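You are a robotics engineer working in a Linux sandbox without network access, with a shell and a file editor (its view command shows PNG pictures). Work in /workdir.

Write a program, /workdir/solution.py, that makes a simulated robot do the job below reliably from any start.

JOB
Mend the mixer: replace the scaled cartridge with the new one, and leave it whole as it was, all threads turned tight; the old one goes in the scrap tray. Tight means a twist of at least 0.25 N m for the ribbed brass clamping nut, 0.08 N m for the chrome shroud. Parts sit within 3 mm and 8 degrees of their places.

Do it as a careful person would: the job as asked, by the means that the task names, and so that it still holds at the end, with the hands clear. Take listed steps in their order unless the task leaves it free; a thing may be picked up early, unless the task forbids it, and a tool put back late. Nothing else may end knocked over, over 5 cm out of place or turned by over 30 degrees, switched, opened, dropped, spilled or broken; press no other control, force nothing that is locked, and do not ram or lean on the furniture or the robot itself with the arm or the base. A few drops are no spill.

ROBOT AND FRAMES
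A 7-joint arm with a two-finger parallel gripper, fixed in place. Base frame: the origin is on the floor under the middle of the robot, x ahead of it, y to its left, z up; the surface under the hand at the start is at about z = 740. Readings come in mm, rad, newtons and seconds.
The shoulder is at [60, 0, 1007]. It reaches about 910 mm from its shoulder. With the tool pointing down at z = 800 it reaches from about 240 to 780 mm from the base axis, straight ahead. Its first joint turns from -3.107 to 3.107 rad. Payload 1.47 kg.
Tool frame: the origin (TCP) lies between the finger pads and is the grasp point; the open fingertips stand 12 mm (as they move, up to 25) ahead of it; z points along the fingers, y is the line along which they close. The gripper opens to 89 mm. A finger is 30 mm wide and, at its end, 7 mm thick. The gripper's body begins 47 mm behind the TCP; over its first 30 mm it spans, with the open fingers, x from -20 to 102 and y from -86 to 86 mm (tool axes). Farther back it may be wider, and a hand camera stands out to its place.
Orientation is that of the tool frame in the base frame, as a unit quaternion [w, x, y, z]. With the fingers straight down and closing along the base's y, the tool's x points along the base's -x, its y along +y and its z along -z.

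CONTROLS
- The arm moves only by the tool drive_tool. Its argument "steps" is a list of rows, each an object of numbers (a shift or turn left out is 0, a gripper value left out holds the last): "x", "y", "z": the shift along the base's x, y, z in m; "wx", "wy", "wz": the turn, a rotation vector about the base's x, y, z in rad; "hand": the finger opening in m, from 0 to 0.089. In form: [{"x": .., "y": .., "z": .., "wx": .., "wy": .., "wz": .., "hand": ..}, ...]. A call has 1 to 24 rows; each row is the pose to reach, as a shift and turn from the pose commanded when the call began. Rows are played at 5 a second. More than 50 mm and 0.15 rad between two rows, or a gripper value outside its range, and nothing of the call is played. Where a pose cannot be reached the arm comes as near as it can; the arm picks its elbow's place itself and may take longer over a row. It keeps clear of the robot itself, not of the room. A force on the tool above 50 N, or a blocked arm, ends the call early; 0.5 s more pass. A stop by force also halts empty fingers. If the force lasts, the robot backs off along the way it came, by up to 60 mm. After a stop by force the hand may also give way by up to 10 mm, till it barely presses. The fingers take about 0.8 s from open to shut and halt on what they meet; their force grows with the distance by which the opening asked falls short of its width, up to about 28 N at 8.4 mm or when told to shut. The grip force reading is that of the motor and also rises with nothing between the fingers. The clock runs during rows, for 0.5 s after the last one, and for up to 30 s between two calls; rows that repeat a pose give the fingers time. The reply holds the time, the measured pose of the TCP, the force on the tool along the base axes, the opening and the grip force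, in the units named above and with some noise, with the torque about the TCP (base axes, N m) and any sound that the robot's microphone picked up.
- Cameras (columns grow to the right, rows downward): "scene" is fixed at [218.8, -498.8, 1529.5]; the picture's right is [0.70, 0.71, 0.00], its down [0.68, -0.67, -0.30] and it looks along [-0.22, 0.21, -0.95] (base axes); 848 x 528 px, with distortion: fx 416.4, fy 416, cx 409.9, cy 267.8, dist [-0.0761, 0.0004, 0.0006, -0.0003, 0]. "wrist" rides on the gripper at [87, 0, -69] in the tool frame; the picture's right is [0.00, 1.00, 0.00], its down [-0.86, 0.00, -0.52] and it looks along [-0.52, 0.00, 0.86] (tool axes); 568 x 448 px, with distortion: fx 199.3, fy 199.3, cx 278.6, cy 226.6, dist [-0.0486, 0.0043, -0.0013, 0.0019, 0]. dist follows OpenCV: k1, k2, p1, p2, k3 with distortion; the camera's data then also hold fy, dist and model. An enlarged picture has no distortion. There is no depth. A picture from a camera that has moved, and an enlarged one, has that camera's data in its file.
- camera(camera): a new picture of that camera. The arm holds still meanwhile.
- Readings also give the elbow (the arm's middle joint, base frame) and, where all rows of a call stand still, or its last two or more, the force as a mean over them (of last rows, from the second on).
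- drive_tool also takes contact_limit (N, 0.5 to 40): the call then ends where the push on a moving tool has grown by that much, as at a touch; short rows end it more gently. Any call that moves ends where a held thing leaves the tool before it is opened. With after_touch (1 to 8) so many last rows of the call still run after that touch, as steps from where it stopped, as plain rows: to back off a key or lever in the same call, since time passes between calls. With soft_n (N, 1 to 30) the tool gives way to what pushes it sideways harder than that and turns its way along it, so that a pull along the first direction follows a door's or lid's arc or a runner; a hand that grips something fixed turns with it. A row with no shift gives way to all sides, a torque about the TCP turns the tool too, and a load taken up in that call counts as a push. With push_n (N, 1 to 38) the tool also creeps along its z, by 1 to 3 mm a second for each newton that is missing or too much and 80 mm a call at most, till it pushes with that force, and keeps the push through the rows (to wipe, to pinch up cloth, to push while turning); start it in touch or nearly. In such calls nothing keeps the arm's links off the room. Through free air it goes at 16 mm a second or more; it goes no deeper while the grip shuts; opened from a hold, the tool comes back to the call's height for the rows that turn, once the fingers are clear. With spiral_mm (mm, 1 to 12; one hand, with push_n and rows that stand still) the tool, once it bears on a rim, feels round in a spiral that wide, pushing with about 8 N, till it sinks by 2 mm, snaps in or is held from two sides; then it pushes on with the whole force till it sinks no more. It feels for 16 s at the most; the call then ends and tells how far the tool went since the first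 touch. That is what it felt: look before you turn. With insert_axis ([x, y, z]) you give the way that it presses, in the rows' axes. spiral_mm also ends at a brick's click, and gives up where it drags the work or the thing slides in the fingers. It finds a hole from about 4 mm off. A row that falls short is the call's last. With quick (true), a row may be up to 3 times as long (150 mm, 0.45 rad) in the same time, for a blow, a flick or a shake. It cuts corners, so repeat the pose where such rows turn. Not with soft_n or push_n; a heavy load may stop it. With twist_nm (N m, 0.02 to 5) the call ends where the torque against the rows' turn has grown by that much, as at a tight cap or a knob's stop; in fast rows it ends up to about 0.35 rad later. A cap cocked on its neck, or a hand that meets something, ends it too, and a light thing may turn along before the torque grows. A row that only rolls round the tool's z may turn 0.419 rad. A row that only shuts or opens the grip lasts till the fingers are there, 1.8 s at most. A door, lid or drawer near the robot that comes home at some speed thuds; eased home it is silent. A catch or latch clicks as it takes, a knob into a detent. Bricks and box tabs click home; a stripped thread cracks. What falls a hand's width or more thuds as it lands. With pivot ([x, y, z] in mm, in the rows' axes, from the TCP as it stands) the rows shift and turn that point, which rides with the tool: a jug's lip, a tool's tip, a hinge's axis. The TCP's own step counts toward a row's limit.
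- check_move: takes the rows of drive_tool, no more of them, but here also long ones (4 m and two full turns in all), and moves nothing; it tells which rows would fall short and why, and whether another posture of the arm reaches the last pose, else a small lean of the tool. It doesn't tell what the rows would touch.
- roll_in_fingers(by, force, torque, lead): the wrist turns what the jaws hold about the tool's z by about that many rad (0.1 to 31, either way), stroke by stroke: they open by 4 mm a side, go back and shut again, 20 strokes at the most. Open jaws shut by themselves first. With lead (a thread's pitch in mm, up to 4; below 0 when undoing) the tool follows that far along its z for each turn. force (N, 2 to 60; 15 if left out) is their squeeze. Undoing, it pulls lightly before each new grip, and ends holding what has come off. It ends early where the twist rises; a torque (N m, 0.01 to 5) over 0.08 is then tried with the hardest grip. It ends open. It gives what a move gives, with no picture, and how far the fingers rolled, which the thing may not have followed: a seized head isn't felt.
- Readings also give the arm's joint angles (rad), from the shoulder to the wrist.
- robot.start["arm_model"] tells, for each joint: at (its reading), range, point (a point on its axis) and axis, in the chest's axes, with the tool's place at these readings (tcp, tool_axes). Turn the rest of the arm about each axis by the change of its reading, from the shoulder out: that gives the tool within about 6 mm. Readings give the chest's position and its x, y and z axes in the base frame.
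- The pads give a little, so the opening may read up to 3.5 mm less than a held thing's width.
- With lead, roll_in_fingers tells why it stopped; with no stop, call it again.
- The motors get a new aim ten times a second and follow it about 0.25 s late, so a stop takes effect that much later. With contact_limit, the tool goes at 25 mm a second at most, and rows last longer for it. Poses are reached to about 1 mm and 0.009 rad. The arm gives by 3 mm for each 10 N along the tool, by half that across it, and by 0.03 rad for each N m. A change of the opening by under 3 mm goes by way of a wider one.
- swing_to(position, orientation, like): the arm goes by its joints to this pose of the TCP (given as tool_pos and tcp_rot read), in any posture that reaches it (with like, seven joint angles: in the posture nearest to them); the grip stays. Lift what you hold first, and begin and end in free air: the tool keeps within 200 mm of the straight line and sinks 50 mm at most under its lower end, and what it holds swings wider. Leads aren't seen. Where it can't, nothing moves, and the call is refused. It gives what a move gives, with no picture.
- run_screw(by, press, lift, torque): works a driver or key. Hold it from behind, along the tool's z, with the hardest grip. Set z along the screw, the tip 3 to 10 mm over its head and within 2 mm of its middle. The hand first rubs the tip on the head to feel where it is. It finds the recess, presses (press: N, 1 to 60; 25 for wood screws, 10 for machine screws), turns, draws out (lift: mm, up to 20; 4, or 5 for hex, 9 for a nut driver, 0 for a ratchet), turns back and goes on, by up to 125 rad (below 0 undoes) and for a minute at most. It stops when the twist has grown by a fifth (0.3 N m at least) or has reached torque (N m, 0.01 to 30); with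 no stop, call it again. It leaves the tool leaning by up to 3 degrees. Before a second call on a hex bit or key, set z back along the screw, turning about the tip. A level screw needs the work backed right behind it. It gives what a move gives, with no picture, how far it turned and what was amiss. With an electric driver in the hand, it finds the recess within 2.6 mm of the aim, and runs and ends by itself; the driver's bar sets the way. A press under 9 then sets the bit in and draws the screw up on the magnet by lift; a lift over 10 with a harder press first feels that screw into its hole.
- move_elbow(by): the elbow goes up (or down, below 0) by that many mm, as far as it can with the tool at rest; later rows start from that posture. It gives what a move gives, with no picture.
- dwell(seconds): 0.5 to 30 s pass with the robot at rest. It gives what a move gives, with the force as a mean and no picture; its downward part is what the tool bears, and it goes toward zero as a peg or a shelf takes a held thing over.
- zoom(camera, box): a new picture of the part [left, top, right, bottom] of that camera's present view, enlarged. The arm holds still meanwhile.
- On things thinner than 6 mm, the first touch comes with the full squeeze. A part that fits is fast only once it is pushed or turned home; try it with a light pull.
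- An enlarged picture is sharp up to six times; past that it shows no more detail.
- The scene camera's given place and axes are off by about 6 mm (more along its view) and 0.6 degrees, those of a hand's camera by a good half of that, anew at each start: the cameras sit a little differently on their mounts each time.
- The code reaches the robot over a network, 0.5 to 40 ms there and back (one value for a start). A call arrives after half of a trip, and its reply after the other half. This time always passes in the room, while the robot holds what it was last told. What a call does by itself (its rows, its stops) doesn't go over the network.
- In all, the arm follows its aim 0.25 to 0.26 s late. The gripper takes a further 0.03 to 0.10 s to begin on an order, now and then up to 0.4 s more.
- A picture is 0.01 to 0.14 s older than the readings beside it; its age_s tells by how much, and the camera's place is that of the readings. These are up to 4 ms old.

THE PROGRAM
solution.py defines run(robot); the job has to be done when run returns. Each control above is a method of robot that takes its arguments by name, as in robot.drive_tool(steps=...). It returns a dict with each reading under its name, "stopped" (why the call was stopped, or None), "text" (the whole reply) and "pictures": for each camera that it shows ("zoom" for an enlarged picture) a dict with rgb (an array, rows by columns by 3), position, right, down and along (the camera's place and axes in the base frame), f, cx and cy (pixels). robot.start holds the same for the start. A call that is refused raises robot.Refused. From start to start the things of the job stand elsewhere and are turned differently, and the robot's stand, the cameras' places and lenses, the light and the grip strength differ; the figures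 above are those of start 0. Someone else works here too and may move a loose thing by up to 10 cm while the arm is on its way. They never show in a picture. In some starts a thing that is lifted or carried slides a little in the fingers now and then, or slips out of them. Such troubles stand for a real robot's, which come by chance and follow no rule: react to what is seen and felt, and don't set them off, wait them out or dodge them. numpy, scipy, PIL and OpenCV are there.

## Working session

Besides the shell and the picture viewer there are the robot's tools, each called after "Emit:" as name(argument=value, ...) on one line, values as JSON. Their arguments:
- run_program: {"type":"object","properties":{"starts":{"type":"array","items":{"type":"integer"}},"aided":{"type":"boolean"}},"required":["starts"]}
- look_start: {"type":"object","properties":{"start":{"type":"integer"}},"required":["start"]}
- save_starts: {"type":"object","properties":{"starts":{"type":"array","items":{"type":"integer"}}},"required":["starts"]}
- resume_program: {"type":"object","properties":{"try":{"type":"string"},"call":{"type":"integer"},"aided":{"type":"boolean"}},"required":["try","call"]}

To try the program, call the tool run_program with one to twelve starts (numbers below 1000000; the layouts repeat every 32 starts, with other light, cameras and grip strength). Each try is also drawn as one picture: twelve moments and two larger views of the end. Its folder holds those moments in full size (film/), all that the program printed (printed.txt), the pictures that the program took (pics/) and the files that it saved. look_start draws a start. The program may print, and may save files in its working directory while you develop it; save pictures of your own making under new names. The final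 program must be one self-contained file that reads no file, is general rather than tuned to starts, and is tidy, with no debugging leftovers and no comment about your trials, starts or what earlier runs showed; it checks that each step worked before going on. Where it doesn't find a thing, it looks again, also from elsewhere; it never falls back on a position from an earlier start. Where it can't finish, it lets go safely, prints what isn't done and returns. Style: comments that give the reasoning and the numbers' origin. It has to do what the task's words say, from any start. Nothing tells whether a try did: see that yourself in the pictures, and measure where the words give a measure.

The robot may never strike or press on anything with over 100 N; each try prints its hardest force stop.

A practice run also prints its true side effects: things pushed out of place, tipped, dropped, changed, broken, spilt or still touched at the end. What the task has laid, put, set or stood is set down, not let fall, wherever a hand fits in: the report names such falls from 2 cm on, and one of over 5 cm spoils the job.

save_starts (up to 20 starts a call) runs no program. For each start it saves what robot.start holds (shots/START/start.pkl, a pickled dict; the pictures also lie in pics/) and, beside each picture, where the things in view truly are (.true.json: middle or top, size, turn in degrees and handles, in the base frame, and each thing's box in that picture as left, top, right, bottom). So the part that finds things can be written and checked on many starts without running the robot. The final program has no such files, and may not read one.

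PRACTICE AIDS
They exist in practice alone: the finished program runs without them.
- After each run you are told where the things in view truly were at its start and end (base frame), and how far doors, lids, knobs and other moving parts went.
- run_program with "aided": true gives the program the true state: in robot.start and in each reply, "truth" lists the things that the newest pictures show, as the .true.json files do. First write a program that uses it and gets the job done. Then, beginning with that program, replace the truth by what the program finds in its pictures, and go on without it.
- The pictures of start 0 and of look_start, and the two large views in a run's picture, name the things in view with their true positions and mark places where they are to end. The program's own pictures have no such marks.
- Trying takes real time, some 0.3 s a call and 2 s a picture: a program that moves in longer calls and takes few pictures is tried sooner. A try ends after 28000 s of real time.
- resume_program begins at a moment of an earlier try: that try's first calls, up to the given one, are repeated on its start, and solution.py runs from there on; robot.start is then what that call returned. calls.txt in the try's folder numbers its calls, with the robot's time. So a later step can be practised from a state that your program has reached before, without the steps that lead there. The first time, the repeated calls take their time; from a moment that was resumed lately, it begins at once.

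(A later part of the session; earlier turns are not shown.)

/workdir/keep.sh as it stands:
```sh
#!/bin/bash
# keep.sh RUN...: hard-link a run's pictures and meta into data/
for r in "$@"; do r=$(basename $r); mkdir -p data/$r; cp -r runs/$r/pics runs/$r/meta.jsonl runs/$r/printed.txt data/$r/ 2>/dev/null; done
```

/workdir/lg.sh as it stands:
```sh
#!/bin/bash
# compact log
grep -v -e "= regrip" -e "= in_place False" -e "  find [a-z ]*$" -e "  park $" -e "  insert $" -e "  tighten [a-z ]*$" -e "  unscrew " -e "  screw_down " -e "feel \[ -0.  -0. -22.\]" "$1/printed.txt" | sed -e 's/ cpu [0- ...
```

Emit:
run_program(starts=[27,5,13,2], aided=true)

```text
start 27: the program ran to its end; ended at 1447 s after 484 calls; force stops 0; side effects: mx worn was dropped, not set down; mx lever was dropped, not set down; mx dome was dropped, not set down; mx nut was dropped, not set down; picture: runs/035_start27/film.png
truly, at the start (base frame, mm): new cartridge middle [509.0, 307.0, 776.0], turned -131.0 degrees; chrome mixer lever middle [615.0, 330.0, 891.0], turned -90.0 degrees; chrome shroud middle [615.0, 300.0, 847.0], turned -90.0 degrees; scrap top [704.0, 153.0, 744.0], turned 179.0 degrees
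truly, at the end (base frame, mm): new cartridge middle [509.0, 307.0, 776.0], turned -131.0 degrees; white slip washer middle [472.0, 437.0, 742.0], turned 33.0 degrees; red stop ring middle [459.0, 376.0, 743.0], turned 81.0 degrees; chrome mixer lever middle [406.0, 261.0, 757.0], turned 50.0 degrees; ribbed brass clamping nut middle [583.0, 86.0, 756.0], turned -8.0 degrees; chrome shroud middle [510.0, 188.0, 767.0], turned 45.0 degrees; scaled cartridge middle [562.0, 152.0, 757.0], turned -78.0 degrees; scrap top [704.0, 153.0, 744.0], turned 179.0 degrees; scrap tray middle [704.0, 153.0, 757.0], turned 179.0 degrees
 [-0.1 -0.2  1.9]
scaled cartridge: the fingers met something on their way to the scaled cartridge
1260.2 #428  free_hand 
1264.1 #430  scrap scaled cartridge False
1264.1 #430    find scaled cartridge
1278.5 #436      = look_on_table scaled cartridge 0.59 [596.8 158.1 758. ] yaw 101.3 tilt 90.0 | err [-0.2 -0.1 -0.2] ttilt 90 dyaw -90.7 cpu 16.4
1299.4 #438    = find_tray [703.1 154. ] true [704.0, 153.0, 744.0] cpu 0.6
1306.1 #441      feel [ -0.1   1.3 -80.8] -> True went [ -0.8   0.8 -33.8] F [-1.  -0.2  0. ]
scaled cartridge: the fingers met something on their way to the scaled cartridge
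1306.1 #441  free_hand 
1309.5 #443  scrap scaled cartridge False
1309.5 #443    find scaled cartridge
1325.3 #450      = look_on_table scaled cartridge 0.64 [596.5 158.7 757.5] yaw 101.7 tilt 90.0 | err [-0.4  0.2 -0.8] ttilt 90 dyaw -90.3 cpu 15.3
1345.2 #452    = find_tray [704.1 152. ] true [704.0, 153.0, 744.0] cpu 0.5
1351.7 #455      feel [ -0.5  -0.1 -81.3] -> True went [  0.   -1.  -45.8] F [-0.4  0.1  1.1]
scaled cartridge: the fingers met something on their way to the scaled cartridge
1351.7 #455  free_hand 
1355.5 #457  scrap scaled cartridge False
1355.5 #457    find scaled cartridge
1370.0 #463      = look_on_table scaled cartridge 0.65 [596.6 158.6 757.8] yaw 101.6 tilt 90.0 | err [-0.4  0.3 -0.5] ttilt 90 dyaw -90.4 cpu 17.0
1391.5 #465    = find_tray [705.1 153. ] true [704.0, 153.0, 744.0] cpu 0.6
1398.1 #468      feel [  0.2   0.5 -79.8] -> True went [  1.7   0.3 -38.4] F [-0.1  0.   0.4]
scaled cartridge: the fingers met something on their way to the scaled cartridge
1398.1 #468  free_hand 
1401.7 #470  scrap scaled cartridge False
1401.7 #470    find scaled cartridge
1417.2 #477      = look_on_table scaled cartridge 0.62 [596.7 158.3 757.9] yaw 101.7 tilt 90.0 | err [-0.2 -0.1 -0.4] ttilt 90 dyaw -90.3 cpu 14.6
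1436.4 #479    = find_tray [703.1 154. ] true [704.0, 153.0, 744.0] cpu 0.5
1442.1 #481      feel [ -1.2   0.9 -80.2] -> True went [ -1.    0.6 -55.1] F [ 0.2 -0.5 -0.8]
scaled cartridge: the fingers met something on their way to the scaled cartridge
1442.1 #481  free_hand 
1446.3 #483  GAVE UP scaled cartridge it did not work in fourteen goes
1446.3 #483  free_hand 
Stopped: it did not work in fourteen goes. Not done: put the scaled cartridge in the scrap tray; fit the new cartridge; fit the slip washer; fit the clamping nut; fit the stop ring; fit the shroud; fit the lever; check that the scaled cartridge is in the tray.
1447.5 #484  end

start 5: the program ran to its end; ended at 2101 s after 784 calls; force stops 10, the hardest at 67 N; side effects: mx lever was dropped, not set down; mx nut was dropped, not set down; mx dome was dropped, not set down; mx worn was dropped, not set down; picture: runs/035_start5/film.png
truly, at the start (base frame, mm): new cartridge middle [452.0, 411.0, 776.0], turned 107.0 degrees; chrome mixer lever middle [565.0, 479.0, 891.0], turned -90.0 degrees; chrome shroud middle [565.0, 450.0, 847.0], turned -90.0 degrees; scrap top [603.0, 209.0, 744.0], turned -127.0 degrees
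truly, at the end (base frame, mm): white slip washer middle [502.0, 434.0, 742.0], turned -50.0 degrees; chrome mixer lever middle [566.0, 479.0, 891.0], turned -90.0 degrees; chrome shroud middle [565.0, 450.0, 847.0], turned 7.0 degrees; scaled cartridge middle [605.0, 196.0, 760.0], turned -100.0 degrees; scrap top [600.0, 199.0, 744.0], turned -127.0 degrees; scrap tray middle [600.0, 199.0, 757.0], turned -127.0 degrees
 went -1.66 Tz -0.12 F [ 0.  -0.2  0.9] stopped in row 14: the torque grew by th
1958.8 #728      tighten shroud
1960.0 #729        turn -0.04 went -0.03 Tz 0.14 F [ 0.4 -0.2  0.5] 
1961.1 #730        turn -0.04 went -0.03 Tz 0.09 F [0.  0.  0.3] 
1962.2 #731        turn -0.04 went -0.03 Tz 0.14 F [-0.1  0.1  0.1] 
1963.4 #732        turn -0.04 went -0.04 Tz 0.12 F [ 0.1 -0.8 -0.2] 
1964.5 #733        turn -0.04 went -0.03 Tz 0.12 F [-0.   0.1 -0.1] 
1965.7 #734        turn -0.04 went -0.02 Tz 0.41 F [-0.8  0.5  0.2] 
1965.7 #734      = tighten True cpu 0.0
1968.5 #736  put_on shroud False
1968.5 #736    find shroud
1976.0 #740      = look_on_mixer shroud 0.73 [565.  450.2 820. ] yaw 90.1 tilt 0.0 | err [-0.   0.2  0.3] ttilt 0 cpu 1.7
1976.0 #740    = in_place True cpu 0.0
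1976.0 #740  put_on lever True
1976.0 #740    find lever
1981.7 #742        swing [0.25, 0.27, 0.53, 1.87, -0.16, 1.04, -1.89] -> [0.55, 0.24, 0.2, 1.87, -0.06, 1.03, -1.96] moved 0.5 
1992.3 #748      = look_on_table lever 0.65 [455.9 351.3 740. ] yaw -17.7 tilt 0.0 | err [0.1 0.6 0. ] ttilt 0 dyaw -0.7 cpu 18.6
1992.3 #748    = in_place False cpu 0.0
2019.2 #751    = pick op 43.6 tool [455.9 351.4 765.8] tilt 0 roll 0.94 cpu 0.1
2023.7 #752    insert 
2030.0 #755      = look_in_hand 0.59 grip [-0.1  0.1 27.2] [565.8 449.2 910.3] yaw 90.2 tilt 0.1 | err [ 0.6 -0.3 -0.7] ttilt 0 dyaw 0.2 cpu 0.6
2043.9 #764      feel [ -0.   -0.  -16.2] -> True went [ -0.5   0.2 -12.1] F [ 0.   0.4 -0.3]
2045.0 #765      rest {'push_n': 15} went [0.6 0.5 0.2] F [-2.3 -2.   8.7]  | clock: 2045.0
2045.0 #765    = insert [566.3 450.7 875.3] yaw 90.2 tilt 0.5 | err [ 0.1 -0.8 -0.5] ttilt 0 dyaw 0.2 cpu 0.8
2048.3 #767  put_on lever False
2048.3 #767    find lever
2060.9 #773      = look_on_mixer lever 0.72 [565.6 450.  875.5] yaw 89.8 tilt 0.1 | err [-0.3 -0.4  0.5] ttilt 3 dyaw -0.2 cpu 5.4
2060.9 #773    = in_place True cpu 0.0
2060.9 #773  scrap scaled cartridge True
2060.9 #773    find scaled cartridge
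2070.0 #776        swing [0.79, 0.54, -0.53, 1.7, 0.32, 0.99, 1.79] -> [0.52, 0.49, -0.2, 1.71, 0.12, 0.97, 1.92] moved 0.6 
2079.3 #780      = look_on_table scaled cartridge 0.62 [640.3 191.2 761.7] yaw 80.1 tilt 90.5 | err [0.4 1.6 0.1] ttilt 90 dyaw -89.9 cpu 13.6
2093.6 #781      swing [-0.05, 0.52, 0.48, 1.71, -0.28, 0.98, -1.82] -> [0.15, 0.49, 0.23, 1.72, -0.13, 0.96, -1.92] moved 0.8 
2098.2 #783    = find_tray [601.  198.1] true [600.0, 199.0, 744.0] cpu 0.4
The mixer is mended.
2100.7 #784  end

start 13: the program ran to its end; ended at 2410 s after 855 calls; force stops 0; side effects: mx dome on the floor; mx worn was dropped, not set down; mx nut was dropped, not set down; mx dome was dropped, not set down; mx new was dropped, not set down; mx lever was dropped, not set down; picture: runs/035_start13/film.png
truly, at the start (base frame, mm): new cartridge middle [113.0, -646.0, 776.0], turned 81.0 degrees; chrome mixer lever middle [279.0, -615.0, 891.0], turned -180.0 degrees; chrome shroud middle [250.0, -615.0, 847.0], turned 180.0 degrees; scrap top [-17.0, -651.0, 744.0], turned -173.0 degrees
truly, at the end (base frame, mm): chrome mixer lever middle [279.0, -615.0, 891.0], turned 180.0 degrees; ribbed brass clamping nut middle [250.0, -615.0, 846.0], turned 98.0 degrees; scaled cartridge middle [-15.0, -652.0, 780.0], turned 153.0 degrees; scrap top [-17.0, -651.0, 744.0], turned -173.0 degrees; scrap tray middle [-17.0, -651.0, 757.0], turned -173.0 degrees
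2 #791      = look_on_table lever 0.70 [ 332.1 -575.   744.8] yaw 83.8 tilt 12.8 | err [ 0.9 -1.1  0.5] ttilt 13 dyaw -0.2 cpu 20.5
2227.2 #791    = in_place False cpu 0.0
2248.6 #792      swing [-1.53, 0.68, 0.62, 1.53, -0.43, 1.08, -1.75] -> [-1.28, 0.61, 0.28, 1.53, -0.18, 1.03, -1.89] moved 0.4 
2258.6 #797      swing [-0.99, 0.62, -0.16, 1.51, 0.11, 1.02, 0.5] -> [-1.08, 0.62, -0.04, 1.51, 0.03, 1.01, 0.55] moved 0.3 
2267.6 #801    = pick op 44.2 tool [ 334.9 -557.4  775. ] tilt 40 roll 1.53 cpu 0.3
2272.2 #803    = look_in_hand 0.61 grip [-5.8  1.1 34.9] [ 331.9 -575.8  832.2] yaw 84.2 tilt 13.0 | err [-0.5 -0.8 -0. ] ttilt 13 dyaw 0.2 cpu 0.6
2272.2 #803    park 
2274.6 #804        swing [-0.46, 0.49, -0.68, 2.05, -0.75, 0.18, 1.4] -> [-0.46, 0.49, -0.68, 2.05, -0.75, 0.18, 1.4] moved 0.2 
2287.8 #809        feel [ -0.  -0. -22.] -> True went [ -0.1  -0.4 -11.7] F [0.3 0.8 0.6]
2290.7 #811      = set_down [ 245.3 -454.6  775.6] tilt 28 J [-1.12, 0.07, -0.05, 2.57, 0.04, 0.01, -0.03] cpu 0.1
2290.7 #811  put_on lever False
2290.7 #811    find lever
2306.6 #818      = look_on_table lever 0.66 [ 250.7 -465.9  740. ] yaw 112.9 tilt 0.0 | err [-0.5 -0.6  0. ] ttilt 0 dyaw 1.9 cpu 15.3
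2306.6 #818    = in_place False cpu 0.0
2333.4 #822    = pick op 43.3 tool [ 250.  -463.8  767.5] tilt 5 roll -0.04 cpu 0.1
2337.9 #823    insert 
2344.3 #826      = look_in_hand 0.56 grip [-0.2 -0.4 27.6] [ 250.2 -615.2  910.7] yaw -0.9 tilt 0.2 | err [-0.1 -0.6  0.6] ttilt 0 dyaw 0.1 cpu 0.6
2359.2 #836      feel [ -0.   -0.  -16.6] -> True went [  0.6  -0.1 -11.3] F [-0.3  1.1  0.4]
2360.3 #837      rest {'push_n': 15} went [-0.1 -0.2 -0.1] F [-0.3  2.6  9. ]  | clock: 2360.3
2360.3 #837    = insert [ 250.2 -615.6  876.2] yaw -0.4 tilt 0.6 | err [-0.2 -0.6  0.2] ttilt 0 dyaw -0.4 cpu 0.8
2363.2 #839  put_on lever False
2363.2 #839    find lever
2374.2 #845      = look_on_mixer lever 0.68 [ 250.1 -615.   875.4] yaw -2.0 tilt 1.3 | err [ 0.1 -1.  -0.3] ttilt 3 dyaw -2.0 cpu 5.9
2374.2 #845    = in_place True cpu 0.0
2374.2 #845  scrap scaled cartridge True
2374.2 #845    find scaled cartridge
2391.6 #851      = look_on_table scaled cartridge 0.71 [ -16.4 -652.8  744.6] yaw 62.4 tilt 0.6 | err [-0.5  0.3  0.1] ttilt 0 dyaw -0.6 cpu 9.9
2402.4 #852      swing [-1.35, 0.83, -0.54, 1.24, 0.42, 1.19, 1.78] -> [-1.52, 0.78, -0.25, 1.25, 0.19, 1.15, 1.9] moved 0.2 
2407.0 #854    = find_tray [ -19. -650.] true [-17.0, -651.0, 744.0] cpu 0.4
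The mixer is mended.
2410.0 #855  end

start 2: the program ran to its end; ended at 2054 s after 778 calls; force stops 1, the hardest at 52 N; side effects: mx worn was dropped, not set down; mx dome was dropped, not set down; mx nut was dropped, not set down; mx lever was dropped, not set down; mx new was dropped, not set down; picture: runs/035_start2/film.png
truly, at the start (base frame, mm): new cartridge middle [274.0, -606.0, 776.0], turned -1.0 degrees; chrome mixer lever middle [379.0, -515.0, 891.0], turned -180.0 degrees; chrome shroud middle [350.0, -515.0, 847.0], turned 180.0 degrees; scrap top [57.0, -535.0, 744.0], turned 175.0 degrees; scrap tray middle [57.0, -535.0, 757.0], turned 175.0 degrees
truly, at the end (base frame, mm): red stop ring middle [318.0, -452.0, 743.0], turned -77.0 degrees; chrome mixer lever middle [379.0, -515.0, 891.0], turned -179.0 degrees; chrome shroud middle [350.0, -515.0, 847.0], turned -141.0 degrees; scaled cartridge middle [56.0, -542.0, 763.0], turned -30.0 degrees; scrap top [57.0, -535.0, 744.0], turned 175.0 degrees; scrap tray middle [57.0, -535.0, 757.0], turned 175.0 degrees
0.8] [ 369.5 -364.3  827.9] yaw 130.7 tilt 0.3 | err [ 0.8 -0.6 -0.2] ttilt 0 dyaw 0.7 cpu 0.4
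1865.0 #717    park 
1877.6 #722        feel [ -0.  -0. -22.] -> True went [  0.5  -0.8 -12.2] F [-0.2 -0.4 -0.7]
1880.7 #724      = set_down [ 423.7 -379.   769.9] tilt 19 J [-0.8, 0.18, -0.0, 2.32, -0.0, 0.31, 0.0] cpu 0.1
1880.7 #724  put_on lever False
1880.7 #724    find lever
1896.3 #731      = look_on_table lever 0.63 [ 429.9 -385.4  740. ] yaw 132.4 tilt 0.0 | err [-0.3  0.8  0. ] ttilt 0 dyaw 0.4 cpu 15.2
1896.3 #731    = in_place False cpu 0.0
1922.4 #734    = pick op 43.2 tool [ 426.9 -382.2  768.3] tilt 10 roll 0.02 cpu 0.1
1926.9 #736    = look_in_hand 0.67 grip [ 1.8 -0.1 25.9] [ 431.7 -387.   830.8] yaw 133.1 tilt 0.5 | err [ 1.3 -1.2  4. ] ttilt 0 dyaw 0.1 cpu 0.8
1926.9 #736    park 
1939.4 #739        feel [ -0.  -0. -22.] -> True went [  0.3   0.2 -10.4] F [0.2 0.8 0.7]
1942.4 #741      = set_down [ 414.5 -360.4  766.1] tilt 10 J [-0.47, 0.28, -0.27, 2.05, -0.14, 0.84, 1.74] cpu 0.1
1942.4 #741  put_on lever False
1942.4 #741    find lever
1953.9 #747      = look_on_table lever 0.60 [ 411.6 -363.4  740. ] yaw 45.5 tilt 0.0 | err [-0.4  1.  -0. ] ttilt 0 dyaw 1.5 cpu 20.0
1953.9 #747    = in_place False cpu 0.0
1981.1 #750    = pick op 43.4 tool [ 411.5 -363.1  766. ] tilt 0 roll -1.55 cpu 0.1
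1985.6 #751    insert 
1990.0 #754      = look_in_hand 0.57 grip [-0.2  0.2 27.1] [ 349.6 -515.5  910. ] yaw -1.1 tilt 0.1 | err [ 0.2 -0.1 -0. ] ttilt 0 dyaw -0.1 cpu 0.6
1999.0 #759      feel [ -0.   -0.  -15.9] -> True went [  0.   -0.3 -11.5] F [-0.3 -1.2  0.2]
2000.1 #760      rest {'push_n': 15} went [ 0.1 -0.1 -0.1] F [-1.8  3.9  9.1]  | clock: 2000.1
2000.1 #760    = insert [ 350.7 -515.8  875.3] yaw -0.0 tilt 0.4 | err [ 0.2  0.3 -0.6] ttilt 0 dyaw -0.0 cpu 0.7
2003.4 #762  put_on lever False
2003.4 #762    find lever
2015.7 #768      = look_on_mixer lever 0.64 [ 350.5 -515.7  875.7] yaw -0.2 tilt 1.4 | err [ 0.5 -0.8 -0. ] ttilt 3 dyaw -1.2 cpu 6.7
2015.7 #768    = in_place True cpu 0.0
2015.7 #768  scrap scaled cartridge True
2015.7 #768    find scaled cartridge
2023.0 #769        swing [-0.66, 0.47, -0.5, 1.52, 0.24, 1.2, 1.86] -> [-0.9, 0.44, -0.2, 1.53, 0.1, 1.19, 1.95] moved 0.4 
2035.3 #775      = look_on_table scaled cartridge 0.72 [  37.6 -572.8  761.4] yaw 151.5 tilt 90.1 | err [-0.7 -0.  -3.2] ttilt 90 dyaw -88.5 cpu 11.2
2050.7 #777    = find_tray [  56.8 -535. ] true [57.0, -535.0, 744.0] cpu 0.6
The mixer is mended.
2053.6 #778  end
```

```bash
cd /workdir; ./keep.sh runs/035_*; ./lg.sh runs/035_start27 170 | grep -v -e " turn " -e "feel \[0. 0. 8" -e swing | sed -n '1,110p'
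```

```text
 0.0 #0 survey 
 26.2 #17 = candidates [array([510., 306.])]
 26.2 #17 = survey mixer [615.1 300.] 89.7 mount [6.8 0.8 -3.2] tray [705.1 153.] new [510.3 306.5] board [843.4 724.7] err [0.1 0.] -0.3
 26.2 #17 take_off lever True
 53.3 #20 = pick op 43.5 tool [615.3 300.6 900.7] tilt 0 roll -0.99
 55.9 #22 = look_in_hand 0.51 grip [-0.6 0.9 23.3] [616.2 299. 913.4] yaw 89.8 tilt 0.0 | err [1.3 -1.4 2.4] ttilt 3 dyaw -0.2
 62.0 #24 DROPPED lever [499.5 392.3 935.]
lever: the part slipped out of the fingers (dev)
 62.0 #24 free_hand 
 65.2 #26 take_off lever False
 77.4 #33 = candidates [array([311., -60.]), array([419., 274.])]
 113.5 #42 = look_on_table lever 0.10 [280.7 -58.6 761.7] yaw 159.9 tilt 90.0 | err [-146.3 -294.9 0.1] ttilt 90 dyaw -70.1
 143.0 #53 = look_on_table lever 0.51 [436.6 272. 761.7] yaw -127.8 tilt 90.0 | err [0.6 -1.5 0.1] ttilt 90 dyaw 2.2
 173.8 #60 = candidates [array([426., 281.])]
 197.5 #71 = look_on_table lever 0.51 [435.9 271.9 761.7] yaw -129.7 tilt 90.0 | err [-0.5 -0.6 0.1] ttilt 90 dyaw 0.3
 234.4 #77 = candidates [array([326., -98.]), array([372., 727.]), array([427., 281.])]
 265.8 #84 = look_on_table lever 0.07 [293. -90.9 761.7] yaw 158.4 tilt 90.0 | err [-133.3 -326.6 0.1] ttilt 90 dyaw -71.6
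 305.0 #98 = look_on_table lever 0.03 [404.1 736.9 761.8] yaw 20.4 tilt 90.0 | err [19. 500.7 0.2] ttilt 90 dyaw 150.4
 331.6 #106 = candidates [array([430., 293.]), array([730., 529.])]
 361.1 #116 = look_on_table lever 0.48 [436.6 273. 761.7] yaw -128.2 tilt 90.0 | err [0.6 -0.3 0.1] ttilt 90 dyaw 1.8
 405.7 #128 = look_on_table lever 0.33 [737.9 542.5 761.7] yaw -2.8 tilt 90.0 | err [359.3 264.2 0.1] ttilt 90 dyaw 127.2
 444.3 #139 = candidates []
 457.1 #145 = candidates [array([247., -221.]), array([439., 268.]), array([759., 125.])]
 485.4 #154 = look_on_table lever 0.20 [231.5 -242.4 765.9] yaw 95.8 tilt 102.5 | err [-161.8 -474.5 0.4] ttilt 90 dyaw -134.2
 522.3 #164 = look_on_table lever 0.44 [436.8 273.7 761.7] yaw -128.4 tilt 90.0 | err [0.8 0.5 0.1] ttilt 90 dyaw 1.6
 522.3 #164 take_off shroud True
 555.2 #170 = pick op 53.1 tool [614.9 299.9 860.5] tilt 0 roll 2.15
 578.0 #180 = look_in_hand 0.76 grip [-0.7 -0. 39.3] [616. 300.2 912.] yaw 7.7 tilt 0.2 | err [0.1 0.2 0.3] ttilt 0
 586.4 #184 DROPPED shroud [504.2 162.2 950.1]
shroud: the part slipped out of the fingers (dev)
 586.4 #184 free_hand 
 589.7 #186 take_off shroud False
 600.7 #192 = candidates [array([524., 183.]), array([912., 31.]), array([743., 530.]), array([321., 610.])]
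 614.0 #196 = look_on_table shroud 0.70 [524.1 182.8 740.] yaw -61.9 tilt 0.0 | err [0.1 -0.2 0.3] ttilt 0
 614.0 #196 take_off stop ring True
 628.1 #200 = pick op 33.9 tool [615.2 300.2 888.5] tilt 0 roll -0.68
 631.0 #202 = look_in_hand 0.84 grip [-0.1 0. 25.1] [614.1 300.3 911.1] yaw 89.7 tilt 0.0 | err [0.1 -0.7 0.6] ttilt 0
 635.6 #204 DROPPED stop ring [568.2 342.5 935.7]
stop ring: the part slipped out of the fingers (dev)
 635.6 #204 free_hand 
 638.8 #206 take_off stop ring False
 651.9 #213 = candidates [array([458., 377.])]
 662.8 #219 = look_on_table stop ring 0.91 [458.9 375.9 740.] yaw 112.3 tilt 0.0 | err [-0.1 -0.1 0.5] ttilt 180
 662.8 #219 take_off clamping nut True
 678.0 #227 = pick op 48.2 tool [614.8 300. 861.2] tilt 0 roll -0.80
 730.0 #249 = look_in_hand 0.67 grip [0. -0.1 26.9] [615.4 299.1 916.6] yaw 7.6 tilt 0.4 | err [0.3 0. 1.1] ttilt 0
 736.4 #251 DROPPED clamping nut [565.5 60.5 938.2]
clamping nut: the part slipped out of the fingers (dev)
 736.4 #251 free_hand 
 739.8 #253 take_off clamping nut False
 750.8 #259 = candidates [array([583., 85.])]
 763.1 #265 = look_on_table clamping nut 0.92 [582.5 86. 740.] yaw -58.4 tilt 0.0 | err [-0.5 -0. 0.5] ttilt 0
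 763.1 #265 take_off slip washer True
 776.9 #270 = pick op 34.2 tool [615.2 299.8 879.6] tilt 0 roll -0.73
 780.2 #272 = look_in_hand 0.76 grip [0.2 0.1 25.6] [614.6 300.1 910.5] yaw 89.7 tilt 0.0 | err [-0.4 0.1 0.2] ttilt 0
 786.4 #274 DROPPED slip washer [440. 453.4 936.5]
slip washer: the part slipped out of the fingers (dev)
 786.4 #274 free_hand 
 789.7 #276 take_off slip washer False
 801.9 #283 = candidates [array([472., 437.])]
 813.8 #289 = look_on_table slip washer 0.97 [472.3 436.6 740.] yaw 153.6 tilt 0.0 | err [0.3 -0.4 0.7] ttilt 180
 813.8 #289 scrap scaled cartridge True
 824.9 #294 = pick op 24.1 tool [615.5 300.4 880.8] tilt 0 roll -0.81
 833.5 #297 DROPPED scaled cartridge [636.7 136.9 960.1]
scaled cartridge: the part slipped out of the fingers (dev)
 833.5 #297 free_hand 
 836.8 #299 scrap scaled cartridge False
 850.6 #305 = candidates [array([563., 152.]), array([722., 492.])]
 882.4 #316 = look_on_table scaled cartridge 0.61 [597.1 157.9 758.] yaw 101.0 tilt 90.0 | err [0.1 -0.1 -0.3] ttilt 90 dyaw -91.0
 903.7 #318 = find_tray [703.1 154.] true [704.0, 153.0, 744.0]
 910.1 #321 feel [-0.9 0.5 -80.9] -> True went [0.1 0.5 -43.6] F [-0.1 -0.3 1.2]
scaled cartridge: the fingers met something on their way to the scaled cartridge
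 910.1 #321 free_hand 
 914.1 #323 scrap scaled cartridge False
 929.6 #330 = look_on_table scaled cartridge 0.62 [596.5 159. 757.7] yaw 102.1 tilt 90.0 | err [-0.4 0.4 -0.5] ttilt 90 dyaw -89.9
 949.3 #332 = find_tray [704.1 152.] true [704.0, 153.0, 744.0]
 955.6 #335 feel [-1.1 -0.5 -81.3] -> True went [-0.5 -0.6 -33.9] F [-0.2 1.1 0.6]
scaled cartridge: the fingers met something on their way to the scaled cartridge
 955.6 #335 free_hand 
 959.0 #337 scrap scaled cartridge False
 974.6 #344 = look_on_table scaled cartridge 0.63 [596.6 158.6 757.5] yaw 101.5 tilt 90.0 | err [-0.4 0.3 -0.7] ttilt 90 dyaw -90.5
 992.0 #346 = find_tray [705.1 153.] true [704.0, 153.0, 744.0]
 997.2 #348 feel [0.4 -0.7 -81.] -> True went [1.4 -1.3 -43.2] F [0.3 -0.3 1.9]
scaled cartridge: the fingers met something on their way to the scaled cartridge
 997.2 #348 free_hand 
1001.3 #350 scrap scaled cartridge False
1015.7 #356 = look_on_table scaled cartridge 0.64 [596.7 158.5 757.7] yaw 101.5 tilt 90.0 | err [-0.3 0.3 -0.5] ttilt 90 dyaw -90.5
1034.2 #358 = find_tray [703.1 154.] true [704.0, 153.0, 744.0]
1040.8 #361 feel [-1. -0.7 -82.1] -> True went [0.5 -0.3 -33.9] F [-0.9 0.3 0.6]
scaled cartridge: the fingers met something on their way to the scaled cartridge
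1040.8 #361 free_hand 
1044.2 #363 scrap scaled cartridge False
1060.0 #370 = look_on_table scaled cartridge 0.62 [596.4 158.5 757.7] yaw 101.4 tilt 90.0 | err [-0.6 0.4 -0.5] ttilt 90 dyaw -90.6
1079.6 #372 = find_tray [704.1 152.] true [704.0, 153.0, 744.0]
1086.0 #375 feel [-1.4 0.2 -79.9] -> True went [0.4 0.2 -32.3] F [-0.3 0.3 1.6]
scaled cartridge: the fingers met something on their way to the scaled cartridge
1086.0 #375 free_hand 
1089.4 #377 scrap scaled cartridge False
1105.0 #384 = look_on_table scaled cartridge 0.60 [596.9 158.1 758.] yaw 101.3 tilt 90.0 | err [-0.1 0. -0.3] ttilt 90 dyaw -90.7
1124.0 #386 = find_tray [705.1 153.] true [704.0, 153.0, 744.0]
1129.1 #388 feel [0.2 1.1 -81.7] -> True went [-0.2 1.1 -44.] F [-0.1 0.4 1.3]
scaled cartridge: the fingers met something on their way to the scaled cartridge
1129.1 #388 free_hand 
1132.9 #390 scrap scaled cartridge False
1147.3 #396 = look_on_table scaled cartridge 0.60 [596.8 157.9 757.7] yaw 100.9 tilt 90.0 | err [-0.2 -0. -0.5] ttilt 90 dyaw -91.1
1165.4 #398 = find_tray [703.1 154.] true [704.0, 153.0, 744.0]
1171.8 #401 feel [-0.8 -0.1 -81.7] -> True went [0.2 -0.4 -45.5] F [-0.5 0.3 2.3]
scaled cartridge: the fingers met something on their way to the scaled cartridge
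1171.8 #401 free_hand 
1175.7 #403 scrap scaled cartridge False
```

View /workdir/runs/035_start27/film.png

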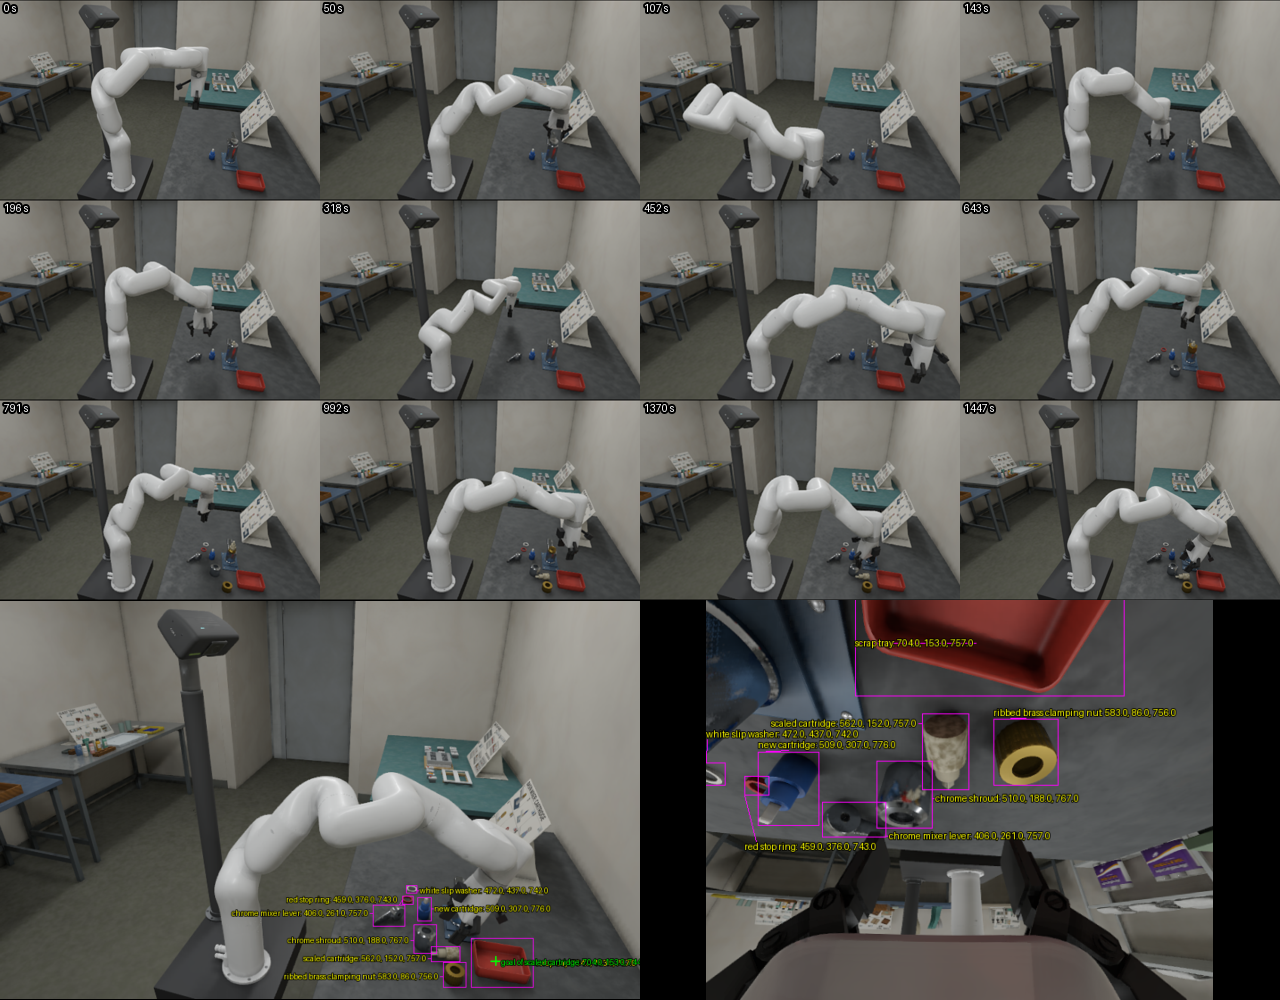

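```bash
cd /workdir; ./lg.sh runs/035_start5 175 | grep -v -e " turn " -e "feel \[0. 0. 8" -e swing -e "(dev)" -e "free_hand" -e "Tz:" -e find_tray | awk '!/candidates \[\]/' | sed -n '1,150p' | cut -c1-160
```

```text
 0.0 #0 survey 
 27.0 #17 = candidates [array([449., 409.])]
 27.0 #17 = survey mixer [565. 450.1] 90.1 mount [-2.1 3.1 -2.1] tray [604. 207.1] new [449.1 409.2] board [847. 680.7] err [0. 0.1] 0.1
 27.0 #17 take_off lever True
 54.5 #20 = pick op 43.3 tool [565.2 450.4 900.6] tilt 0 roll -0.78
 57.1 #22 = look_in_hand 0.60 grip [-0.3 0.1 25.1] [565.2 450.3 912.8] yaw 90.4 tilt 0.2 | err [-0.1 -1.1 0.8] ttilt 3 dyaw 0.4
 65.0 #24 DROPPED lever [467.1 322.5 934.6]
 68.3 #26 take_off lever False
 79.7 #32 = candidates [array([454., 351.])]
 100.0 #40 = look_on_table lever 0.66 [456. 351.6 740.] yaw -18.4 tilt 0.0 | err [0.1 0.5 0.] ttilt 0 dyaw -1.4
 100.0 #40 take_off shroud True
 128.5 #47 = pick op 54.1 tool [565. 450. 859.9] tilt 0 roll 2.03
 150.5 #56 = look_in_hand 0.75 grip [0.4 -0.1 48.5] [565.3 450.2 901.8] yaw 9.6 tilt 0.2 | err [-0.6 0.2 0.2] ttilt 0
 157.9 #60 DROPPED shroud [424.7 487.6 960.4]
 161.2 #62 take_off shroud False
 171.8 #68 = candidates [array([474., 480.])]
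 189.3 #76 = look_on_table shroud 0.83 [475.8 478. 740.] yaw -18.5 tilt 0.0 | err [-0.2 0. 0.4] ttilt 0
 189.3 #76 take_off stop ring True
 208.8 #80 = pick op 32.9 tool [564.7 450.5 888.7] tilt 0 roll -0.76
 211.7 #82 = look_in_hand 0.68 grip [-0.3 0. 25.1] [564.8 449.5 912.1] yaw 90.1 tilt 0.0 | err [-0.2 0.5 0.6] ttilt 0
 217.9 #84 DROPPED stop ring [374.4 470.5 933.8]
 221.1 #86 take_off stop ring False
 232.2 #92 = candidates [array([396., 452.])]
 240.7 #96 = look_on_table stop ring 0.92 [395.3 451.8 740.] yaw 149.6 tilt 0.0 | err [-0.7 -0.2 0.5] ttilt 180
 240.7 #96 take_off clamping nut True
 251.4 #99 = pick op 46.6 tool [564.8 449.7 861.1] tilt 0 roll -0.74
 306.6 #124 = look_in_hand 0.63 grip [-0.5 0.1 26.5] [565.1 450.4 914.6] yaw 11.3 tilt 0.3 | err [-0. 0.3 0.1] ttilt 0
 313.8 #127 DROPPED clamping nut [474.5 249.2 937.6]
 317.1 #129 take_off clamping nut False
 328.1 #135 = candidates [array([491., 277.])]
 337.6 #139 = look_on_table clamping nut 0.95 [491. 276.5 740.] yaw -51.1 tilt 0.0 | err [-0. -0.5 0.5] ttilt 0
 337.6 #139 take_off slip washer True
 354.9 #146 = pick op 33.7 tool [565. 450.3 880.] tilt 0 roll -0.73
 358.2 #148 = look_in_hand 0.66 grip [-0.3 0. 25.5] [564.9 451.2 911.6] yaw 90.0 tilt 0.5 | err [-0.1 1.2 0.3] ttilt 0
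 363.2 #150 DROPPED slip washer [422.1 403.8 935.]
 366.5 #152 take_off slip washer False
 378.2 #158 = candidates [array([502., 435.])]
 388.6 #163 = look_on_table slip washer 0.98 [501.9 434.5 740.] yaw 126.4 tilt 0.0 | err [-0.1 0.5 0.7] ttilt 0
 388.6 #163 scrap scaled cartridge True
 399.2 #167 = pick op 24.1 tool [565.1 449.6 880.8] tilt 0 roll -0.66
 408.3 #170 DROPPED scaled cartridge [547.4 208.4 960.9]
 411.6 #172 scrap scaled cartridge False
 425.5 #178 = candidates [array([605., 317.])]
 442.1 #185 = look_on_table scaled cartridge 0.62 [637. 332.7 757.2] yaw 123.2 tilt 90.0 | err [-1.1 2. -0.1] ttilt 90 dyaw -90.8
 471.6 #191 feel [-0.2 0.3 -79.2] -> True went [0.8 -0.1 -58.7] F [1.1 0.1 2.]
scaled cartridge: the fingers met something on their way to the scaled cartridge
 476.1 #193 scrap scaled cartridge False
 490.6 #199 = look_on_table scaled cartridge 0.62 [636.7 332.9 757.3] yaw 123.5 tilt 90.0 | err [-1.4 2. 0.1] ttilt 90 dyaw -90.5
 520.0 #205 feel [0.3 1. -83.3] -> True went [0.5 1.5 -53.3] F [-0.7 -2.1 2.4]
scaled cartridge: the fingers met something on their way to the scaled cartridge
 524.2 #207 scrap scaled cartridge False
 540.4 #214 = look_on_table scaled cartridge 0.60 [636.8 332.6 758.] yaw 123.8 tilt 90.0 | err [-1.1 1.6 0.7] ttilt 90 dyaw -90.2
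 565.4 #218 feel [-1.1 0.2 -78.] -> True went [-1.9 -0.3 -57.9] F [-0.4 0.5 0.3]
scaled cartridge: the fingers met something on their way to the scaled cartridge
 569.8 #220 scrap scaled cartridge False
 584.2 #226 = look_on_table scaled cartridge 0.60 [636.5 333.2 758.] yaw 124.3 tilt 90.0 | err [-1.3 1.9 0.8] ttilt 90 dyaw -89.7
 610.3 #232 feel [0.1 -0.8 -82.3] -> True went [0.1 -0.4 -52.9] F [-0.3 0.2 0.2]
scaled cartridge: the fingers met something on their way to the scaled cartridge
 614.5 #234 scrap scaled cartridge False
 630.8 #241 = look_on_table scaled cartridge 0.64 [636.6 333. 757.5] yaw 123.8 tilt 90.0 | err [-1.4 2. 0.3] ttilt 90 dyaw -90.2
 659.5 #247 feel [0.2 0.8 -82.7] -> True went [1.2 0.7 -52.9] F [1. 0.4 0.9]
scaled cartridge: the fingers met something on their way to the scaled cartridge
 663.8 #249 scrap scaled cartridge False
 679.9 #256 = look_on_table scaled cartridge 0.62 [636.3 332.8 757.4] yaw 123.8 tilt 90.0 | err [-1.6 1.8 0.2] ttilt 90 dyaw -90.2
 705.7 #261 feel [1.2 -0.5 -82.9] -> True went [1.2 0. -53.1] F [0.1 0.3 0.7]
scaled cartridge: the fingers met something on their way to the scaled cartridge
 710.0 #263 scrap scaled cartridge False
 726.1 #270 = look_on_table scaled cartridge 0.66 [636.4 333.2 757.7] yaw 124.3 tilt 90.0 | err [-1.4 2. 0.6] ttilt 90 dyaw -89.7
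 750.9 #275 feel [0.7 -0.2 -78.4] -> True went [0.6 1. -58.6] F [-0.8 0. 1.9]
scaled cartridge: the fingers met something on their way to the scaled cartridge
 755.4 #277 scrap scaled cartridge False
 769.8 #283 = look_on_table scaled cartridge 0.61 [636.5 332.9 757.8] yaw 124.1 tilt 90.0 | err [-1.4 1.7 0.5] ttilt 90 dyaw -89.9
 795.4 #288 feel [0. 0.3 -83.1] -> True went [0. 0.3 -53.4] F [-0.7 -0.5 1.6]
scaled cartridge: the fingers met something on their way to the scaled cartridge
 799.7 #290 scrap scaled cartridge False
 815.8 #297 = look_on_table scaled cartridge 0.63 [636.6 332.9 757.4] yaw 124.0 tilt 90.0 | err [-1.3 1.8 0.2] ttilt 90 dyaw -90.0
 842.0 #301 feel [-0.1 0.2 -80.8] -> True went [-0.4 -0.2 -60.3] F [-0.2 -0.2 0.6]
scaled cartridge: the fingers met something on their way to the scaled cartridge
 846.5 #303 scrap scaled cartridge False
 860.9 #309 = look_on_table scaled cartridge 0.62 [636.6 333. 757.5] yaw 123.7 tilt 90.0 | err [-1.4 2. 0.3] ttilt 90 dyaw -90.3
 889.6 #314 feel [-0.7 -0.6 -80.] -> True went [0.1 0.6 -60.4] F [-0.7 0.6 1.]
scaled cartridge: the fingers met something on their way to the scaled cartridge
 894.0 #316 scrap scaled cartridge False
 908.4 #322 = look_on_table scaled cartridge 0.61 [636.6 332.9 757.4] yaw 123.6 tilt 90.0 | err [-1.4 1.9 0.2] ttilt 90 dyaw -90.4
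 935.7 #327 feel [-1.6 -0.4 -83.6] -> True went [-1.8 0.2 -55.] F [0.9 0.4 -0.5]
scaled cartridge: the fingers met something on their way to the scaled cartridge
 940.0 #329 scrap scaled cartridge False
 956.2 #336 = look_on_table scaled cartridge 0.61 [636.7 332.9 757.3] yaw 123.6 tilt 90.0 | err [-1.3 2. 0.] ttilt 90 dyaw -90.4
 984.6 #342 = pick op 34.5 tool [607.2 313.4 775.] tilt 15 roll -0.10
 992.0 #346 = look_in_hand 0.56 grip [37.5 0.1 5.2] [571.6 186.8 954.5] yaw 82.3 tilt 110.9 | err [-0.5 1.5 -1.3] ttilt 105 dyaw -103.7
1004.4 #351 = set_down [595. 199.8 779.3] tilt 1 J [0.58, 0.48, -0.26, 1.74, 0.16, 0.95, 0.42]
1004.4 #351 scrap scaled cartridge False
1018.6 #358 = look_on_table scaled cartridge 0.57 [640.1 191.4 761.2] yaw 81.5 tilt 89.5 | err [0.2 2. 0.3] ttilt 90 dyaw -88.5
1035.0 #361 put_on new cartridge True
1048.6 #367 = look_on_table new cartridge 0.79 [449.8 410.3 740.] yaw 18.2 tilt 0.0 | err [0.2 -0.2 -0.5] ttilt 0 dyaw 0.2
1071.8 #371 = pick op 24.1 tool [449.6 410.3 800.5] tilt 0 roll -0.94
1079.1 #374 DROPPED new cartridge [460.6 414.4 898.1]
1082.4 #376 put_on new cartridge False
1095.0 #382 = candidates [array([408., 429.])]
1112.6 #389 = look_on_table new cartridge 0.70 [440.8 416.8 757.] yaw -100.7 tilt 90.0 | err [-0.3 -1.4 -3.2] ttilt 90 dyaw -88.7
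1141.3 #393 = pick op 34.4 tool [399.8 425. 774.9] tilt 5 roll -1.77
1146.0 #395 = look_in_hand 0.67 grip [-40.1 0.4 21.1] [441.5 417.5 848.2] yaw -100.7 tilt 90.0 | err [0.5 -1.6 -2.1] ttilt 90 dyaw -88.7
1160.4 #400 = set_down [290.1 273.6 777.2] tilt 5 J [0.52, -0.19, 0.39, 2.6, -0.02, 0.73, -1.5]
1160.4 #400 put_on new cartridge False
1172.8 #407 = look_on_table new cartridge 0.74 [323.6 247.3 757.3] yaw -131.6 tilt 90.2 | err [-0.1 -0.4 -2.2] ttilt 90 dyaw -88.6
1198.6 #411 = pick op 34.6 tool [288.2 279.8 773.3] tilt 25 roll -0.69
1203.3 #413 = look_in_hand 0.70 grip [-36.7 0.5 34.4] [323.5 247. 848.1] yaw -131.6 tilt 90.2 | err [-1.2 -0.6 -2.4] ttilt 90 dyaw -88.6
1224.9 #421 = set_down [520.3 68.1 789.] tilt 63 J [-0.06, 0.47, 0.22, 2.9, 0.04, -1.32, -0.1]
1224.9 #421 put_on new cartridge False
1241.8 #428 = look_on_table new cartridge 0.78 [535.3 70.7 740.] yaw -144.1 tilt 0.0 | err [0.1 -0.2 -0.5] ttilt 0 dyaw 0.9
1257.8 #431 = pick op 23.4 tool [535.4 71.2 800.6] tilt 0 roll 1.47
1267.6 #434 = look_in_hand 0.66 grip [0.4 0.1 58.5] [565. 451.2 911.9] yaw -178.6 tilt 0.1 | err [-0.5 0.2 1.4] ttilt 0 dyaw 1.4
1280.1 #440 feel [-0. -0. -21.6] -> True went [0.5 0.4 -15.3] F [-0.6 -0.4 0.2]
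1281.2 #441 rest {'push_n': 15} went [0.1 0.1 -0.2] F [-3.6 -3.2 9.8] | clock: 1281.2
1281.2 #441 = insert [565.4 450.4 822.1] yaw 179.9 tilt 0.1 | err [-0.1 -0.5 1.6] ttilt 0 dyaw 1.9
1284.4 #443 put_on new cartridge False
1296.3 #449 = look_on_mixer new cartridge 0.74 [565.2 450.4 820.6] yaw 178.1 tilt 0.0 | err [-0.3 0.5 0.1] ttilt 0 dyaw 0.1
1296.3 #449 = in_place True
1296.3 #449 put_on slip washer True
1309.2 #454 = look_on_table slip washer 0.98 [501.8 434.3 740.] yaw 126.4 tilt 0.0 | err [-0.2 0.3 0.7] ttilt 0
1316.6 #456 feel [0.1 0.5 -84.5] -> True went [-0.1 0.9 -32.8] F [1. -0.3 0.6]
slip washer: the fingers met something on their way to the slip washer
1320.1 #458 put_on slip washer False
1325.9 #462 = look_on_table slip washer 0.95 [501.4 434.5 740.] yaw 126.4 tilt 0.0 | err [-0.6 0.5 0.7] ttilt 0
1333.7 #464 feel [-1.3 0.8 -84.8] -> True went [-1. 0.9 -12.6] F [-1.1 -0.2 0.2]
slip washer: the fingers met something on their way to the slip washer
1336.4 #466 feel SHORT [0. 0. 12.] went [3.1 -1.1 11.6] | clock: 1336.4 / tool_pos: [501.3, 434.0, 848.4] / tcp_rot: [-0.002, 0.708, 0.706, -0.003] / ft_force: 
1336.4 #466 put_on slip washer False
1342.5 #470 = look_on_table slip washer 0.97 [501.8 434.4 740.] yaw 126.4 tilt 0.0 | err [-0.2 0.4 0.7] ttilt 0
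1353.0 #474 feel [-0.2 0.5 -85.8] -> True went [1.1 0.6 -34.] F [-0.5 0.3 0.6]
slip washer: the fingers met something on their way to the slip washer
1356.4 #476 put_on slip washer False
1365.5 #482 = look_on_table slip washer 0.96 [501.6 434.6 740.] yaw 126.4 tilt 0.0 | err [-0.4 0.6 0.7] ttilt 0
1378.1 #486 feel [-0.2 -0.1 -85.6] -> True went [-0.3 0.6 -75.9] F [0.2 0.2 1.3]
slip washer: the fingers met something on their way to the slip washer
1383.2 #488 put_on slip washer False
1392.4 #494 = look_on_table slip washer 0.92 [501.6 434.8 740.] yaw 126.4 tilt 0.0 | err [-0.4 0.8 0.7] ttilt 0
slip washer: the arm does not reach the place
1418.5 #502 put_on slip washer False
1428.6 #508 = look_on_table slip washer 0.97 [501.8 434.5 740.] yaw 126.4 tilt 0.0 | err [-0.2 0.5 0.7] ttilt 0
slip washer: the arm was stopped: stopped in row 3: the force on the tool passed its limit at 52 N (the readings are from after the stop); the commanded pose is
1447.2 #513 feel SHORT [0. 0. 74.6] went [1.2 4.7 73.4] | clock: 1447.2 / tool_pos: [526.3, 419.9, 938.0] / tcp_rot: [-0.32, 0.254, 0.906, 0.106] / ft_force: [-
1447.2 #513 put_on slip washer False
1457.6 #519 = look_on_table slip washer 0.86 [501.8 434.6 740.] yaw 126.4 tilt 0.0 | err [-0.2 0.6 0.7] ttilt 0
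slip washer: the arm was stopped: stopped in row 2: the force on the tool passed its limit at 67 N (the readings are from after the stop); the commanded pose is
1477.0 #525 feel SHORT [0. 0. 76.4] went [2.5 6.7 75.4] | clock: 1477.0 / tool_pos: [527.0, 420.5, 938.1] / tcp_rot: [-0.32, 0.254, 0.907, 0.103] / ft_force: [0
1477.0 #525 put_on slip washer False
1486.4 #530 = look_on_table slip washer 0.97 [501.6 434.4 740.] yaw 126.4 tilt 0.0 | err [-0.4 0.4 0.7] ttilt 0
slip washer: the arm was stopped: stopped in row 2: the force on the tool passed its limit at 67 N (the readings are from after the stop); the commanded pose is
1505.5 #536 feel SHORT [0. 0. 73.4] went [0. 5.5 72.1] | clock: 1505.5 / tool_pos: [525.7, 420.8, 937.7] / tcp_rot: [-0.318, 0.254, 0.907, 0.106] / ft_force: [-
```

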